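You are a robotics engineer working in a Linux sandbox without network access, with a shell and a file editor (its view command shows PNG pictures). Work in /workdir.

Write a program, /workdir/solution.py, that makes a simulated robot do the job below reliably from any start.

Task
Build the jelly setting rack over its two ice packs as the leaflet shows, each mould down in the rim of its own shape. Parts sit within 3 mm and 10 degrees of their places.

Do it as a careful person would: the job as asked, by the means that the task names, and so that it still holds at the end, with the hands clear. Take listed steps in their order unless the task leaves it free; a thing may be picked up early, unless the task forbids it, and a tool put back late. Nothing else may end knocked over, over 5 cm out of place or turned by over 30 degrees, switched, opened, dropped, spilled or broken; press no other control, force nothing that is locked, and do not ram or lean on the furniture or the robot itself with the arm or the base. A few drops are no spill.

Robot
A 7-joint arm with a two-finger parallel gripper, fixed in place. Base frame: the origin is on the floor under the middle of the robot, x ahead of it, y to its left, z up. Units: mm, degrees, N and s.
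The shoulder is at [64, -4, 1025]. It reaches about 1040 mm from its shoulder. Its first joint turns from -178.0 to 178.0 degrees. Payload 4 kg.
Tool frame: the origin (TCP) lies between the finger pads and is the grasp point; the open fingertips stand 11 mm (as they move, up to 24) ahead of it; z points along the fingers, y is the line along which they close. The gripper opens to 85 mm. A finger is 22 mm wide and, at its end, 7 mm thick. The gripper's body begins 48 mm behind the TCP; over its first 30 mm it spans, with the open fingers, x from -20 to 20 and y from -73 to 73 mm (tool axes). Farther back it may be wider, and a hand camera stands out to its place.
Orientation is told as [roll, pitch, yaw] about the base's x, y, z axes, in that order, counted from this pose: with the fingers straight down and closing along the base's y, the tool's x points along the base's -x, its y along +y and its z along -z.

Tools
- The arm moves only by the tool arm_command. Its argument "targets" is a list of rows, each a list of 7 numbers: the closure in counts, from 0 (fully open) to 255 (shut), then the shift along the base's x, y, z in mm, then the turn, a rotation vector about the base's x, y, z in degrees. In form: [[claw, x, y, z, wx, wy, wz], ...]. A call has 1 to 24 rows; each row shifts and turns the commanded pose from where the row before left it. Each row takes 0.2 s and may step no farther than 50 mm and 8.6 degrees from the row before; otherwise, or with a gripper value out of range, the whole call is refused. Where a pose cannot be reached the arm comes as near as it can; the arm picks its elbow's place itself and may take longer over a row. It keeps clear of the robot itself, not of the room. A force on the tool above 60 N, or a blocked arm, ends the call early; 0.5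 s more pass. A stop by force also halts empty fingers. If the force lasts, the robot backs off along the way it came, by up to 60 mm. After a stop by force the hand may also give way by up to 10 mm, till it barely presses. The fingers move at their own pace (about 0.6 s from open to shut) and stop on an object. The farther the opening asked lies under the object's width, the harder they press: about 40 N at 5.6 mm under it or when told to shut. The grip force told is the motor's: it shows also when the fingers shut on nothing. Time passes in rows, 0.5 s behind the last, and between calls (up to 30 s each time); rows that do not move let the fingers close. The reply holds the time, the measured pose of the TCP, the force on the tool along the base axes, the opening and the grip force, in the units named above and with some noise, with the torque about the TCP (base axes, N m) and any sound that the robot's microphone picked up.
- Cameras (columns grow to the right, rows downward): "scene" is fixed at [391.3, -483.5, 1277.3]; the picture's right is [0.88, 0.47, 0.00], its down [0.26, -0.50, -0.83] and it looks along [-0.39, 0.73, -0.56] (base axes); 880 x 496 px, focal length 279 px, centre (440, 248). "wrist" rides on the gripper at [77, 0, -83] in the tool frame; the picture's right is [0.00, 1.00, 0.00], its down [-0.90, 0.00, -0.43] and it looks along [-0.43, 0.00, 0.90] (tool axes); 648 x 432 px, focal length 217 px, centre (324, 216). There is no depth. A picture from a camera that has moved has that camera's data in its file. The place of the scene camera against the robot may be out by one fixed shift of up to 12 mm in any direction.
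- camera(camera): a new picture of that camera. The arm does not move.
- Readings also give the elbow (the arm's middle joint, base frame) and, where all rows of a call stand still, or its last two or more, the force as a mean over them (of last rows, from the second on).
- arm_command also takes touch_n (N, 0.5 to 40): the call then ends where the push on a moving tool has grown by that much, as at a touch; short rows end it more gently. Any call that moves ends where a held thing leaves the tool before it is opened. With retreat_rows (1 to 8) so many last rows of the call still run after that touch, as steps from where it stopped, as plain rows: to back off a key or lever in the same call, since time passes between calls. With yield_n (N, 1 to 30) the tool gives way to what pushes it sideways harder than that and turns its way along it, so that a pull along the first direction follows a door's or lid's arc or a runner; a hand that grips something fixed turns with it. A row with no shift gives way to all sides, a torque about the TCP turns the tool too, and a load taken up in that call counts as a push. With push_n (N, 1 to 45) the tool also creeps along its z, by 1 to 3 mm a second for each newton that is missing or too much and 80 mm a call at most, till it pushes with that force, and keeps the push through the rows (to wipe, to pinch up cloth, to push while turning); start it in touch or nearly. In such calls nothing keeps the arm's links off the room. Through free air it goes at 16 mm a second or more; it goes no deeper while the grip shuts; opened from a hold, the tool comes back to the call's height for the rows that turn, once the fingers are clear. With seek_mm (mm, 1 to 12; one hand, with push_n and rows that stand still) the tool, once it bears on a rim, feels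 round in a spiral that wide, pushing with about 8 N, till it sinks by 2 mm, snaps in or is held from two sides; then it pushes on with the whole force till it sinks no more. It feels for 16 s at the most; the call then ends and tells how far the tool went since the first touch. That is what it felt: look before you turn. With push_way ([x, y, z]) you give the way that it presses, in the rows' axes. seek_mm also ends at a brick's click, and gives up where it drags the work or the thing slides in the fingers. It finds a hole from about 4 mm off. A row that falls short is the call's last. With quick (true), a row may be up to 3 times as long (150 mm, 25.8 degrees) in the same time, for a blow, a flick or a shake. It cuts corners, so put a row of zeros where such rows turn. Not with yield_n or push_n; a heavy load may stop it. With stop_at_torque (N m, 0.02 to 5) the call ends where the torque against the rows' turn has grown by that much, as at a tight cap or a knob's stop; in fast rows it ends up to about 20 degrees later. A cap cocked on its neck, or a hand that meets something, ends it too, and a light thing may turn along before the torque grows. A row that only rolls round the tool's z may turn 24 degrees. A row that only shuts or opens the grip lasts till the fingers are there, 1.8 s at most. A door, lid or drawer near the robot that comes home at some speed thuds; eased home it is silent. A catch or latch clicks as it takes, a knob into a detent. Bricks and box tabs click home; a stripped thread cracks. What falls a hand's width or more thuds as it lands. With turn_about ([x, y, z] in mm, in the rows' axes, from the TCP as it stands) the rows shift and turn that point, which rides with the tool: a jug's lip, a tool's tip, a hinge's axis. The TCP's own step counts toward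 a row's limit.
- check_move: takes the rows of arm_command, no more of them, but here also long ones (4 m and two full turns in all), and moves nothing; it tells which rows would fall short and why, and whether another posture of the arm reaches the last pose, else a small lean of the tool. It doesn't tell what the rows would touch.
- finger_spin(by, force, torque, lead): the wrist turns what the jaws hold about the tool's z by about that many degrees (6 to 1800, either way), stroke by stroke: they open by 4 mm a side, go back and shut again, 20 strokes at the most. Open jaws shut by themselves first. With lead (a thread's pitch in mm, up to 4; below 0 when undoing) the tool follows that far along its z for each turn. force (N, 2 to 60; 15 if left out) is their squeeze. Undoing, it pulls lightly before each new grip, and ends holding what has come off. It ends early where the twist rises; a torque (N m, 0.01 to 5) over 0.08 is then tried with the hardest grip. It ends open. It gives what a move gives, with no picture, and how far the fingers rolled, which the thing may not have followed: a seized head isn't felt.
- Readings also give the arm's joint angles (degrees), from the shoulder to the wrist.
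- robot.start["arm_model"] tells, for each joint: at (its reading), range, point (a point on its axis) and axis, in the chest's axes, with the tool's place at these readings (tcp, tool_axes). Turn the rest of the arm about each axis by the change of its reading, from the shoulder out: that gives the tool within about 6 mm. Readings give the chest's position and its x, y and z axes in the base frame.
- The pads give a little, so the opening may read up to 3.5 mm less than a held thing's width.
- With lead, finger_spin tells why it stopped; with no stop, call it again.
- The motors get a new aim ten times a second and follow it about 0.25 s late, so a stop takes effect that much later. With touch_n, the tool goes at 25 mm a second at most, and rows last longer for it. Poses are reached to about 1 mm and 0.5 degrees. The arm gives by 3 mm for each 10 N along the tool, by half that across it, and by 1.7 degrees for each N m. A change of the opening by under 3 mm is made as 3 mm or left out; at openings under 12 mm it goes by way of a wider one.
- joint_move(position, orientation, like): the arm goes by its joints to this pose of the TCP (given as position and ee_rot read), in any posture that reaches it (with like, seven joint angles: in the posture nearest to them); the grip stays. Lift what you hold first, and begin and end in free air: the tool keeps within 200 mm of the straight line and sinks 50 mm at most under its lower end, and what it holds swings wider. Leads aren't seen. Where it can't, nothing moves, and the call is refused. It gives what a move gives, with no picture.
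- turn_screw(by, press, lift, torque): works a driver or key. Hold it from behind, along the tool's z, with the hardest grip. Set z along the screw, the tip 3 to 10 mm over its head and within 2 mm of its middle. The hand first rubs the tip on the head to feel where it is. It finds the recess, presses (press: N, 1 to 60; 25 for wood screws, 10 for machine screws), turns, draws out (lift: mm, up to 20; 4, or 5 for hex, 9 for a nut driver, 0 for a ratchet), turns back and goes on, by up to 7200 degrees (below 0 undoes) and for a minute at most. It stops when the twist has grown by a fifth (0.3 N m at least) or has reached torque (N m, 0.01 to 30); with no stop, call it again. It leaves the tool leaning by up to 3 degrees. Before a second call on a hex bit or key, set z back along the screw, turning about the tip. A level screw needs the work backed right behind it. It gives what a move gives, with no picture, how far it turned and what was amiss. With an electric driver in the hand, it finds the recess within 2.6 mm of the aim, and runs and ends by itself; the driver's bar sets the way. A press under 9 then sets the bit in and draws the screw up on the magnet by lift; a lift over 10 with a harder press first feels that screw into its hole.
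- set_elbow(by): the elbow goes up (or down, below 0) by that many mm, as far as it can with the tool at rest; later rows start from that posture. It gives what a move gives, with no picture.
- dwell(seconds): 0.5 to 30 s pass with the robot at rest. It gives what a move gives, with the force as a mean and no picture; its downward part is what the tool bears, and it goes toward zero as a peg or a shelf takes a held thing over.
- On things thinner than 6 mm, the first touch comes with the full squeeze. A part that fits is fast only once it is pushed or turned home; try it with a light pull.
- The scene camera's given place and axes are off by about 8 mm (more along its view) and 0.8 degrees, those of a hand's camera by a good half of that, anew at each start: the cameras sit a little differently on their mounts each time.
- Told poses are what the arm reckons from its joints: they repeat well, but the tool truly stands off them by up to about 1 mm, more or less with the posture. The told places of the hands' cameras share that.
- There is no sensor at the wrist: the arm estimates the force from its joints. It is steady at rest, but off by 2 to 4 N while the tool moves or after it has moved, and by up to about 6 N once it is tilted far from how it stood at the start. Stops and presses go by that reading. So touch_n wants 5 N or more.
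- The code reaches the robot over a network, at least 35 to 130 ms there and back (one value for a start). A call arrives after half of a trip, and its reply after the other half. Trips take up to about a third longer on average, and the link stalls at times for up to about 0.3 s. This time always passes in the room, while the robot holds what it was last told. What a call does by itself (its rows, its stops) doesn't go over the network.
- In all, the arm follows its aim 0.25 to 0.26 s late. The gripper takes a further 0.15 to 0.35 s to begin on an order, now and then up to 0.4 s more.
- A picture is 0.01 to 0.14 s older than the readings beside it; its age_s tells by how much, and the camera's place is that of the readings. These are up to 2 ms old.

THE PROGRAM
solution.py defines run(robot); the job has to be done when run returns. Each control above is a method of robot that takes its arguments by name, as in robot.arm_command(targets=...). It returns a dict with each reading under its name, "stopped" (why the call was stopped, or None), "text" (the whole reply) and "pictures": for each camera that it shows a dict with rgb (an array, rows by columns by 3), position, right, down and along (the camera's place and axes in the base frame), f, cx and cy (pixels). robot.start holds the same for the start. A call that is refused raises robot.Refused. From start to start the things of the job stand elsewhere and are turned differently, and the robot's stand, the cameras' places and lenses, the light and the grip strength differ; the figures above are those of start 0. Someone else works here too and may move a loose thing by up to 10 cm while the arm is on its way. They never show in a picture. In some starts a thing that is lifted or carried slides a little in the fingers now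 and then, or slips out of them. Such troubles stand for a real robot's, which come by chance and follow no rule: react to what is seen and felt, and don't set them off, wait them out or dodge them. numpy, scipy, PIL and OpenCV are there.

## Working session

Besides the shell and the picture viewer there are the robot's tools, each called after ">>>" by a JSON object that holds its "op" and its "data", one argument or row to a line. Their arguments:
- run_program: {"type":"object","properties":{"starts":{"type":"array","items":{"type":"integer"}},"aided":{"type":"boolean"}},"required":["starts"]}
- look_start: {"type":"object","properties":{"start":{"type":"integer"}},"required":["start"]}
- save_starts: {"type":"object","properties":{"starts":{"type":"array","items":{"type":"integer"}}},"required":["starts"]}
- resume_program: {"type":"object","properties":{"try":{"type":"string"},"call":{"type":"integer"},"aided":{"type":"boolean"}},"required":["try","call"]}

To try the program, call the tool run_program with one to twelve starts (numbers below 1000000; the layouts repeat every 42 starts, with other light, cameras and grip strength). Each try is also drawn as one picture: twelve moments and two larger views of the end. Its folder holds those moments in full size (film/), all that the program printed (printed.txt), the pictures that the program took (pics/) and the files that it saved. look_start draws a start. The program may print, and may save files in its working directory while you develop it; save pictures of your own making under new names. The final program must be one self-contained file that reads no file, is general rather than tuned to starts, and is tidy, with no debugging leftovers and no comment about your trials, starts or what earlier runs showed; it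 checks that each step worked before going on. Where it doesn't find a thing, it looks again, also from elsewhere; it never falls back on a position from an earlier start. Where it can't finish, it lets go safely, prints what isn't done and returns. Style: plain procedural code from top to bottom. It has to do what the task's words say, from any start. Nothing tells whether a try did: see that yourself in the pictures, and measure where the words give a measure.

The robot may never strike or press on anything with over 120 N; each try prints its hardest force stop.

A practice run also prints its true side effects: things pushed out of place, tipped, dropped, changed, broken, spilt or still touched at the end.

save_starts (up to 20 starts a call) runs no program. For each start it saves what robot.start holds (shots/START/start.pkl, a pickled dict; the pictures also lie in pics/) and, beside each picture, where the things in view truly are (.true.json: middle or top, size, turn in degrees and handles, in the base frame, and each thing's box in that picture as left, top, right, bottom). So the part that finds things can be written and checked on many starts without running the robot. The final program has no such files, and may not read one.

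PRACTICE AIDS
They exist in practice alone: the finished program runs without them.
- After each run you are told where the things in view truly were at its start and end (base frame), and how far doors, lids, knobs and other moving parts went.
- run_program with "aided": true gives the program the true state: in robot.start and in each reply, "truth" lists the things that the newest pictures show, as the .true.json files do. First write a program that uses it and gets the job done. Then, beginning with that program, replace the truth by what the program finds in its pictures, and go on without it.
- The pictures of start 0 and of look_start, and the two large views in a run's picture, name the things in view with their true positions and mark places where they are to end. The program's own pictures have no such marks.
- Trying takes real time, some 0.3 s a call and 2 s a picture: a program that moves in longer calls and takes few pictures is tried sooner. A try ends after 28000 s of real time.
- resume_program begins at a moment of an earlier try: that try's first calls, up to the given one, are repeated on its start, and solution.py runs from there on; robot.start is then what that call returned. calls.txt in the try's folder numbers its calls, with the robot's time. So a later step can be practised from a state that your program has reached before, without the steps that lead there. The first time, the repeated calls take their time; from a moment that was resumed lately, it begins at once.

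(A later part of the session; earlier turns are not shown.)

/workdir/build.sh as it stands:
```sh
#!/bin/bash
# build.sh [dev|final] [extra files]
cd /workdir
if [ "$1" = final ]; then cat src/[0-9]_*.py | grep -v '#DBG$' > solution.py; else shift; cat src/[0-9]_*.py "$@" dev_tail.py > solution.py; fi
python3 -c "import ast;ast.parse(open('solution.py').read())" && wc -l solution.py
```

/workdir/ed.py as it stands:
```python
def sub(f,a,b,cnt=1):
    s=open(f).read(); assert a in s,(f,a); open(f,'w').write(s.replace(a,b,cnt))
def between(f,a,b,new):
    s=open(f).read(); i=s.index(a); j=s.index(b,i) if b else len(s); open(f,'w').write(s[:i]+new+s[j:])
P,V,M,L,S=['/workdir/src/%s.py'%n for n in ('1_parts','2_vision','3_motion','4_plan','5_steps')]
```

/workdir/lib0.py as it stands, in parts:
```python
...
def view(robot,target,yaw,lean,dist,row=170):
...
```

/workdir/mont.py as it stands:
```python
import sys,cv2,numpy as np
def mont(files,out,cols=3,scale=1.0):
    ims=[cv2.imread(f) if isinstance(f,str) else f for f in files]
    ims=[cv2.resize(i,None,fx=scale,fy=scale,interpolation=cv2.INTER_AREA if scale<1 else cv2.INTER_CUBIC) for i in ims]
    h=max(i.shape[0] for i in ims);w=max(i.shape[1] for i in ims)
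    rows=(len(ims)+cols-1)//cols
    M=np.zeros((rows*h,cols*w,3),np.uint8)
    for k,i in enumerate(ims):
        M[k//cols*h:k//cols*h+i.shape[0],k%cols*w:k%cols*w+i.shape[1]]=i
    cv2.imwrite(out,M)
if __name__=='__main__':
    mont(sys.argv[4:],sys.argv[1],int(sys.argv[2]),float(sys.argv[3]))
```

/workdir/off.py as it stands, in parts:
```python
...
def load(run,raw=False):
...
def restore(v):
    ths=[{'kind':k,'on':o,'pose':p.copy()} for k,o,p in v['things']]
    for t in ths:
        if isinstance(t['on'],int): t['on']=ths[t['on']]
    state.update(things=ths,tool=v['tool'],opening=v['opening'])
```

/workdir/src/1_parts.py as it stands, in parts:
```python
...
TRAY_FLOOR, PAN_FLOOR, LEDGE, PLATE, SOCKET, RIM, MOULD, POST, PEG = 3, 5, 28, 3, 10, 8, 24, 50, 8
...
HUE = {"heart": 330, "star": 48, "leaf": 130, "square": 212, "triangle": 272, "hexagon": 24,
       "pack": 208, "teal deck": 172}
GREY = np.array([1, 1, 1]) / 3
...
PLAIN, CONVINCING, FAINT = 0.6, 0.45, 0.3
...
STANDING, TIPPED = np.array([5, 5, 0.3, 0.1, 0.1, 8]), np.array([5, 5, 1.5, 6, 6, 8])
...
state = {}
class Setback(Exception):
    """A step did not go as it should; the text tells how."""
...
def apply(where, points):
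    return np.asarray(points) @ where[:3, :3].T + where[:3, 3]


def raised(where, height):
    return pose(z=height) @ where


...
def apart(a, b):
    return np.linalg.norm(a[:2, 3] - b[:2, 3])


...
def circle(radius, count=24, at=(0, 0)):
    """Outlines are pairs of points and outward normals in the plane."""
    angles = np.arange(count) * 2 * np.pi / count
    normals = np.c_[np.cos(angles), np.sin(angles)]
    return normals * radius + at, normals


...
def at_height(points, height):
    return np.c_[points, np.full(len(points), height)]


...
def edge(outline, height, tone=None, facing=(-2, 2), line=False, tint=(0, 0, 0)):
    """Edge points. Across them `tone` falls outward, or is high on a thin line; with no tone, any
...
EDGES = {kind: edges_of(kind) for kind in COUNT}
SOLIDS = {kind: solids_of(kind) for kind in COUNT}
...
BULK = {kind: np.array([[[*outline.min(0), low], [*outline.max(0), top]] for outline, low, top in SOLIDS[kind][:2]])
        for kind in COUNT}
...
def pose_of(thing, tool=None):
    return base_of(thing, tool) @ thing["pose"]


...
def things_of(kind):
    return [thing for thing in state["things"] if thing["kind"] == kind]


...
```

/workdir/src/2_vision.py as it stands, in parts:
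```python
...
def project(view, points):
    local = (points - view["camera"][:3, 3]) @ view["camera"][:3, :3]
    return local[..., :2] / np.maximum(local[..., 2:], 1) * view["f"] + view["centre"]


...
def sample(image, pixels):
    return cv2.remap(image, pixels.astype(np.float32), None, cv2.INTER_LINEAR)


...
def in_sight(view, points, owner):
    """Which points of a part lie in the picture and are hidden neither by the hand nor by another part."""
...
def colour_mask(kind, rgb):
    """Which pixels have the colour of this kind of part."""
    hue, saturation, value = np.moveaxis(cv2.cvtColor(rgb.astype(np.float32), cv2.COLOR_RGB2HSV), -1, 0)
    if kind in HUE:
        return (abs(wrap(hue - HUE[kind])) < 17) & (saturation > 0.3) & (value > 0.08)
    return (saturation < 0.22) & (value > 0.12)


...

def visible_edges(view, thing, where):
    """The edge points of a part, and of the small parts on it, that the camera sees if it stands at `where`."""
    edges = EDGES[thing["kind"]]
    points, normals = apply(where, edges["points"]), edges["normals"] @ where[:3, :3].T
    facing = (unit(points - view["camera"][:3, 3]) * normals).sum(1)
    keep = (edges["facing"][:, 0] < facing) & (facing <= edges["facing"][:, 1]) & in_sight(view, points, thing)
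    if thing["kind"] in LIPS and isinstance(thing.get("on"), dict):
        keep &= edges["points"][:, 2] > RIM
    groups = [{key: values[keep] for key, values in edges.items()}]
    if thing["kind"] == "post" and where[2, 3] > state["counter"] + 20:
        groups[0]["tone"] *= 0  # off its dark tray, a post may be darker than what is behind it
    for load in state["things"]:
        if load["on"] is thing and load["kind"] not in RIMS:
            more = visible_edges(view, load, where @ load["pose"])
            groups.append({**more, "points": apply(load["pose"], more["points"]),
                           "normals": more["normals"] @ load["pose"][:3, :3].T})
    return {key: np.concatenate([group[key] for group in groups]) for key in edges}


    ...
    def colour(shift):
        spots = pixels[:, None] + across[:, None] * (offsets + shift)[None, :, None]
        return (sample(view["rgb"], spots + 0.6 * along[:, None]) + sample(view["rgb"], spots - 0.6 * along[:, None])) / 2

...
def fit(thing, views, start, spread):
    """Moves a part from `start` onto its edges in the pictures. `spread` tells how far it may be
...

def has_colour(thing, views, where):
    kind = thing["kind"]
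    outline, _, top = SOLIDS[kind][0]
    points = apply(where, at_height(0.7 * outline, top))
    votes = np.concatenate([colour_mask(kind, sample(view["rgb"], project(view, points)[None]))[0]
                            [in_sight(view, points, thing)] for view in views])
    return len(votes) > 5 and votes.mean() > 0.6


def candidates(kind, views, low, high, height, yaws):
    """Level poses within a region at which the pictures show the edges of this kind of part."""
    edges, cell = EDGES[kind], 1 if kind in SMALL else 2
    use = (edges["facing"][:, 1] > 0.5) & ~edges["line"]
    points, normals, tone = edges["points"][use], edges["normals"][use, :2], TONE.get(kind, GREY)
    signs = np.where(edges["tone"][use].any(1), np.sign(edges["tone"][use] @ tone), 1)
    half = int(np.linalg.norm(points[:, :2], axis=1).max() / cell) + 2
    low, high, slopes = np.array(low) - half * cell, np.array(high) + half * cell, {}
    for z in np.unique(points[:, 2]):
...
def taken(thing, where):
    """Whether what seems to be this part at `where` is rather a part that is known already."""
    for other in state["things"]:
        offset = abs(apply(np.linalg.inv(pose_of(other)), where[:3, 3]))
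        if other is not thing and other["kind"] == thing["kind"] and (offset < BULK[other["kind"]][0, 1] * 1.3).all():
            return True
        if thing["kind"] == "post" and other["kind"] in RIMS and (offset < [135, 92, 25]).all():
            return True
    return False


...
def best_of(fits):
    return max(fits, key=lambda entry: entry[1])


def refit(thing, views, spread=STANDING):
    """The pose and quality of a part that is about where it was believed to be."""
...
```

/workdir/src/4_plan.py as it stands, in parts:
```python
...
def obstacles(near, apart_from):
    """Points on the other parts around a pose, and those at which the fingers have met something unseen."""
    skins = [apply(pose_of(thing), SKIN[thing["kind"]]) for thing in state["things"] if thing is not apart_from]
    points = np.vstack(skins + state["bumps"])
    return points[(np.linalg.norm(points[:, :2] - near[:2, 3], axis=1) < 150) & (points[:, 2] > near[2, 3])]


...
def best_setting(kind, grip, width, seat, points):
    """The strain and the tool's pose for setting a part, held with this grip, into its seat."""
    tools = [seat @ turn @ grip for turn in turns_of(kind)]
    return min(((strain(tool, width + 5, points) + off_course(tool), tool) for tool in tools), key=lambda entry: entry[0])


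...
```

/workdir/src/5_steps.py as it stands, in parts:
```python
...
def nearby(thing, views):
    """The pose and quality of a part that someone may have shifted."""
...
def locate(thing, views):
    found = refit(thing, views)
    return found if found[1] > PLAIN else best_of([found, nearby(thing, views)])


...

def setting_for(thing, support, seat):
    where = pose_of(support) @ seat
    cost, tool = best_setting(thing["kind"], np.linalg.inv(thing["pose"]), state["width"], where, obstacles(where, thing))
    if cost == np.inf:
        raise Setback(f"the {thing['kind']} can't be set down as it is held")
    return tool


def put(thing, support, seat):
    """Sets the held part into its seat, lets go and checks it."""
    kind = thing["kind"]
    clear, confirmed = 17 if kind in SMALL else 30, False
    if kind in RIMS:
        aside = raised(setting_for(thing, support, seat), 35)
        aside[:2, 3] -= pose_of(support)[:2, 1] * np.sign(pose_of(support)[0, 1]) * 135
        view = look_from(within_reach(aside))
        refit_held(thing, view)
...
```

View /workdir/view/a.png

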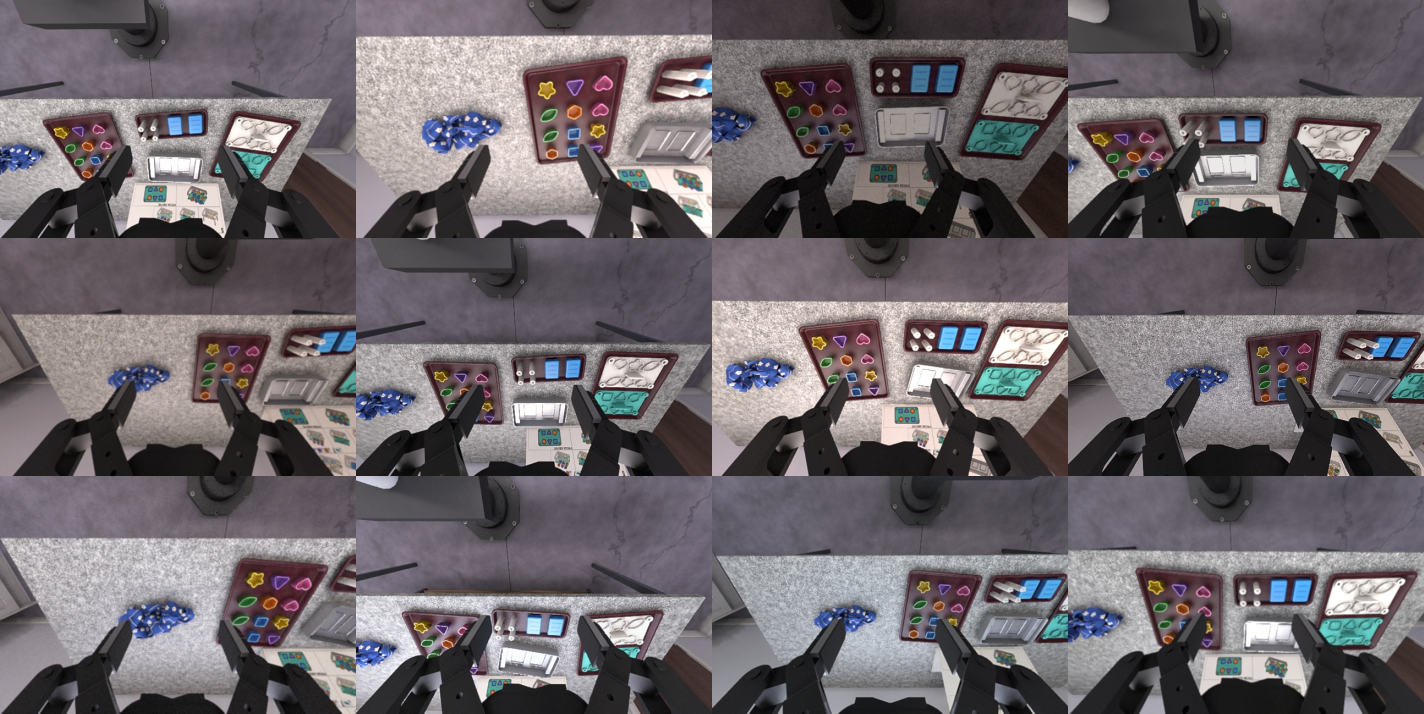

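```bash
cd /workdir && cp -r src src_v3 && python3 - <<'E'
from ed import *
sub(V,'''    if thing["kind"] == "post" and where[2, 3] > state["counter"] + 20:
        groups[0]["tone"] *= 0  # off its dark tray, a post may be darker than what is behind it
''','''    if thing["kind"] == "post":
        groups.append(flanks(view, thing, where))
        if where[2, 3] > state["counter"] + 20:  # off its dark tray, a post may be darker than what is behind it
            groups = [{**group, "tone": 0 * group["tone"]} for group in groups]
''')
sub(V,'''def visible_edges(view, thing, where):''','''def flanks(view, thing, where):
    """The two lines along which a post's wall turns out of sight."""
    eye = apply(np.linalg.inv(where), view["camera"][:3, 3])[:2]
    angles = np.arctan2(eye[1], eye[0]) + np.arccos(9 / max(np.linalg.norm(eye), 9)) * np.repeat([1, -1], 15)
    normals = np.c_[np.cos(angles), np.sin(angles)]
    edges = edge((9 * normals, normals), np.tile(np.linspace(3, POST - 3, 15), 2), GREY)
    keep = in_sight(view, apply(where, edges["points"]), thing) & (np.linalg.norm(eye) > 20)
    return {key: values[keep] for key, values in edges.items()}


def visible_edges(view, thing, where):''')
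E
cat > t8.py <<'E'
from off import *
def rough(views,th,where):
    r=[]
    for v in views:
        pts=apply(where,at_height(circle(6.5,20)[0],POST)); ok=in_sight(v,pts,th)
        g=sample(v['rgb'],project(v,pts)[None])[0].mean(1)
        r+=list((abs(g-np.roll(g,1))/(g+0.05))[ok&np.roll(ok,1)])
    return np.median(r) if r else np.nan
for run in sys.argv[1:]:
    V=load(run); out=[];fal=[]
    posts=None
    for n,v in enumerate(V[8:],8):
        restore(v)
        if posts is None: posts=[t['pose'].copy() for t in things_of('post')]
        for k,th in enumerate(things_of('post')):
            if th['on'] is None and apart(th['pose'],posts[k])<3 and apart(th['pose'],v['tool'])<100 and in_sight(v,apply(th['pose'],EDGES['post']['points']),th).mean()>.9:
                w,q=fit(th,[v],pose_of(th),STANDING); out.append((n,q,rough([v],th,w),apart(w,posts[k])))
                old=pose_of(th)
                if apart(th['pose'],v['tool'])<10:
                  for s,c in candidates('post',[v],old[:2,3]-120,old[:2,3]+120,old[2,3],[0]):
                    w,q=fit(th,[v],c,STANDING)
                    if min(apart(w,p) for p in posts)>4 and q>.35 and has_colour(th,[v],w) and not taken(th,w): fal.append((n,q,rough([v],th,w),w[0,3],w[1,3]))
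    print(run); print(' true',' '.join('%d:%.2f/%.3f/%.1f'%o for o in out)); print(' false',' '.join('%d:%.2f/%.3f(%d,%d)'%o for o in fal))
E
python3 t8.py 010_start1 010_start6 010_start0 009_start3 009_start0
```

```text
010_start1
 true 8:0.77/0.025/0.4 34:0.89/0.020/0.8 36:0.67/0.022/0.5 36:0.65/0.024/0.6 39:0.63/0.023/0.6 42:0.66/0.021/0.7 42:0.69/0.020/0.8 43:0.70/0.013/0.5 43:0.63/0.026/0.6 45:0.82/0.016/0.3 46:0.71/0.017/0.6 47:0.82/0.016/0.3 47:0.71/0.032/0.4 50:0.59/0.032/0.2
 false 36:0.61/0.039(372,208) 39:0.45/0.108(424,145) 39:0.42/0.112(440,154) 42:0.42/0.081(406,131) 43:0.49/0.092(334,237) 43:0.41/0.117(331,194) 47:0.42/0.108(317,225) 47:0.37/0.092(315,258) 47:0.41/0.089(318,243) 50:0.36/0.108(317,257) 50:0.44/0.068(318,270) 50:0.38/0.111(319,235) 50:0.36/0.078(318,212)
010_start6
 true 8:0.79/0.006/0.4 36:0.88/0.017/0.1 36:0.54/0.024/0.3 36:0.80/0.018/0.2 36:0.78/0.012/0.0 39:0.84/0.012/0.5 39:0.69/0.025/0.1 39:0.77/0.031/0.4 42:0.64/0.024/0.6 45:0.77/0.026/0.3
 false 36:0.44/0.064(503,259) 36:0.43/0.154(491,143) 36:0.35/0.110(471,142) 36:0.37/0.129(499,227) 36:0.38/0.085(387,228) 39:0.42/0.034(403,303) 39:0.44/0.116(512,238) 39:0.44/0.227(504,270) 39:0.43/0.027(437,219) 39:0.39/0.121(523,163) 39:0.35/0.103(401,312) 42:0.41/0.108(524,317) 42:0.53/0.155(522,279) 42:0.36/0.133(525,159) 45:0.39/0.038(482,211) 45:0.47/0.111(499,153) 45:0.35/0.099(488,151) 45:0.38/0.104(508,157) 45:0.45/0.161(521,273) 45:0.37/0.107(524,222)
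010_start0
 true 8:0.84/0.008/0.7
 false 
009_start3
 true 8:0.82/0.020/0.6 9:0.85/0.023/1.0 47:0.72/0.007/0.4 47:0.86/0.012/0.3 47:0.69/0.018/0.3 47:0.81/0.008/0.6 48:0.69/0.003/0.3 48:0.84/0.009/0.1 48:0.66/0.093/0.3 48:0.77/0.003/0.4
 false 47:0.48/0.154(541,225) 47:0.39/0.083(428,242) 47:0.46/0.148(547,254) 47:0.44/0.125(545,285) 48:0.40/0.063(440,225) 48:0.40/0.130(546,254)
009_start0
 true 8:0.81/0.013/0.6 9:0.85/0.034/1.2 45:0.87/0.013/0.6 45:0.71/0.024/0.4 45:0.85/0.017/0.3 45:0.94/0.005/0.2 46:0.77/0.020/0.6 46:0.49/0.157/0.4 46:0.86/0.020/0.2 46:0.90/0.004/0.3 66:0.89/0.002/0.4 67:0.85/0.003/0.6 68:0.86/0.005/0.6
 false 45:0.52/0.081(424,213) 45:0.35/0.127(422,269) 45:0.37/0.084(570,130)
```

```bash
cd /workdir && python3 - <<'E'
from ed import *
between(V,'def has_colour(thing','def candidates(','''def has_colour(thing, views, where):
    """Whether the part's top has its colour. A colourless part must also be smoother than the counter."""
    kind = thing["kind"]
    outline, _, top = SOLIDS[kind][0]
    points = apply(where, at_height(0.7 * outline, top))
    colours = np.vstack([sample(view["rgb"], project(view, points)[None])[0][in_sight(view, points, thing)]
                         for view in views])
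    if len(colours) < 6 or colour_mask(kind, colours[None]).mean() < 0.6:
        return False
    grey = colours.mean(1)
    return kind in HUE or np.median(abs(np.diff(grey)) / (grey[1:] + 0.05)) < 0.05


''')
sub(V,'(offset < BULK[other["kind"]][0, 1] * 1.3).all()','(offset < BULK[other["kind"]][0, 1] + 7).all()')
sub(S,'''    found = refit(thing, views)
    return found if found[1] > PLAIN else best_of([found, nearby(thing, views)])
''','''    """A part is believed to have been moved only if it shows clearly better elsewhere."""
    where, quality = refit(thing, views)
    elsewhere, better = nearby(thing, views) if quality < PLAIN else (where, 0)
    return (elsewhere, better) if better > quality + 0.15 else (where, quality)
''')
between(S,'def setting_for(','def put(','''def setting_for(thing, support, seat):
    """The tool's pose for letting go; a little higher if the part has slid so far up that the fingers would touch."""
    where, grip = pose_of(support) @ seat, np.linalg.inv(thing["pose"])
    points, settings = obstacles(where, thing), []
    for fall in range(11):
        cost, tool = best_setting(thing["kind"], grip, state["width"], raised(where, fall), points)
        settings.append((cost + 1.5 * fall, tool))
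    cost, tool = min(settings, key=lambda entry: entry[0])
    if cost == np.inf:
        raise Setback(f"the {thing['kind']} can't be set down as it is held")
    return tool


''')
E
cat t5.py; python3 t5.py 0 1 2 3 5 7 9 10 12 14 16 18 2>&1 | cut -c1-260 | tail -40
```

```text
from off import *
import io,contextlib
out={}
for s in map(int,sys.argv[1:]):
    v=calibrated(s); state['tool']=v[-1]['tool']; t=time.time(); qs={}
    _find=find
    def find(th,*a):
        r=_find(th,*a); qs[th['kind']]=[round(float(q),2) for _,q in r]; return r
    import builtins
    take_stock.__globals__['find']=find
    with contextlib.redirect_stdout(io.StringIO()): take_stock(v)
    find=take_stock.__globals__['find']=_find
    print(s,len(state['things']),'%.0fs'%(time.time()-t),'missing',[k for k in COUNT if len(things_of(k))<COUNT[k]],' '.join(k[:6]+str(q) for k,q in qs.items()),flush=True)
    pickle.dump(state['things'],open(f'stock_{s}.pkl','wb'))
0 21 29s missing [] pan[0.77] white [0.68] teal d[0.84] pack[0.96, 0.96] heart[0.94, 0.85] star[0.98, 0.96] leaf[0.99, 0.99] square[0.99, 0.99] triang[0.97, 0.99] hexago[0.96, 0.98] post[0.91, 0.78, 0.78, 0.77]
1 21 29s missing [] pan[0.89] white [0.66] teal d[0.71] pack[0.94, 0.94] heart[0.91, 0.84] star[0.92, 0.96] leaf[0.98, 0.98] square[0.99, 0.97] triang[0.94, 0.98] hexago[0.98, 0.98] post[0.79, 0.78, 0.79, 0.75]
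2 21 30s missing [] pan[0.71] white [0.61] teal d[0.71] pack[0.94, 0.94] heart[0.88, 0.87] star[0.95, 0.96] leaf[0.99, 0.98] square[0.99, 0.99] triang[0.98, 0.97] hexago[0.98, 0.96] post[0.83, 0.83, 0.83, 0.76]
3 21 27s missing [] pan[0.81] white [0.67] teal d[0.77] pack[0.96, 0.96] heart[0.74, 0.63] star[0.9, 0.94] leaf[0.99, 0.98] square[0.99, 0.98] triang[0.99, 0.94] hexago[0.95, 0.7] post[0.82, 0.78, 0.77, 0.66]
5 21 28s missing [] pan[0.69] white [0.63] teal d[0.77] pack[0.97, 0.97] heart[0.9, 0.89] star[0.98, 0.95] leaf[0.99, 0.99] square[0.99, 0.99] triang[0.99, 0.97] hexago[0.98, 0.9] post[0.87, 0.8, 0.81, 0.77]
7 21 30s missing [] pan[0.74] white [0.63] teal d[0.67] pack[0.94, 0.89] heart[0.93, 0.9] star[0.96, 0.97] leaf[0.98, 0.98] square[0.99, 0.98] triang[0.98, 0.97] hexago[0.98, 0.97] post[0.82, 0.84, 0.85, 0.8]
9 21 28s missing [] pan[0.7] white [0.62] teal d[0.67] pack[0.95, 0.94] heart[0.9, 0.85] star[0.98, 0.95] leaf[0.99, 0.99] square[0.99, 0.98] triang[0.98, 0.98] hexago[0.99, 0.98] post[0.86, 0.84, 0.82, 0.78]
10 21 30s missing [] pan[0.87] white [0.54] teal d[0.61] pack[0.89, 0.9] heart[0.89, 0.88] star[0.98, 0.94] leaf[0.99, 0.98] square[0.99, 0.98] triang[0.97, 0.98] hexago[0.96, 0.95] post[0.84, 0.85, 0.82, 0.79, 0.58]
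12 21 30s missing [] pan[0.91] white [0.69] teal d[0.82] pack[0.96, 0.96] heart[0.75, 0.72] star[0.95, 0.95] leaf[0.99, 0.99] square[0.99, 0.98] triang[0.98, 0.98] hexago[0.98, 0.9] post[0.89, 0.87, 0.86, 0.77]
14 21 25s missing [] pan[0.82] white [0.75] teal d[0.79] pack[0.95, 0.96] heart[0.91, 0.9] star[0.97, 0.95] leaf[0.98, 0.97] square[0.99, 0.99] triang[0.98, 0.98] hexago[0.98, 0.98] post[0.86, 0.84, 0.82, 0.68, 0.48]
16 21 29s missing [] pan[0.83] white [0.74] teal d[0.82] pack[0.94, 0.97] heart[0.92, 0.9] star[0.95, 0.9] leaf[0.96, 0.96] square[0.99, 0.97] triang[0.98, 0.97] hexago[0.98, 0.87] post[0.87, 0.86, 0.84, 0.76]
18 21 29s missing [] pan[0.85] white [0.7] teal d[0.76] pack[0.94, 0.92] heart[0.91, 0.87] star[0.97, 0.97] leaf[0.98, 0.98] square[0.99, 0.98] triang[0.98, 0.97] hexago[0.98, 0.97] post[0.89, 0.85, 0.82, 0.82]
```

```bash
cd /workdir && ./build.sh dev
```

```text
1181 solution.py
```

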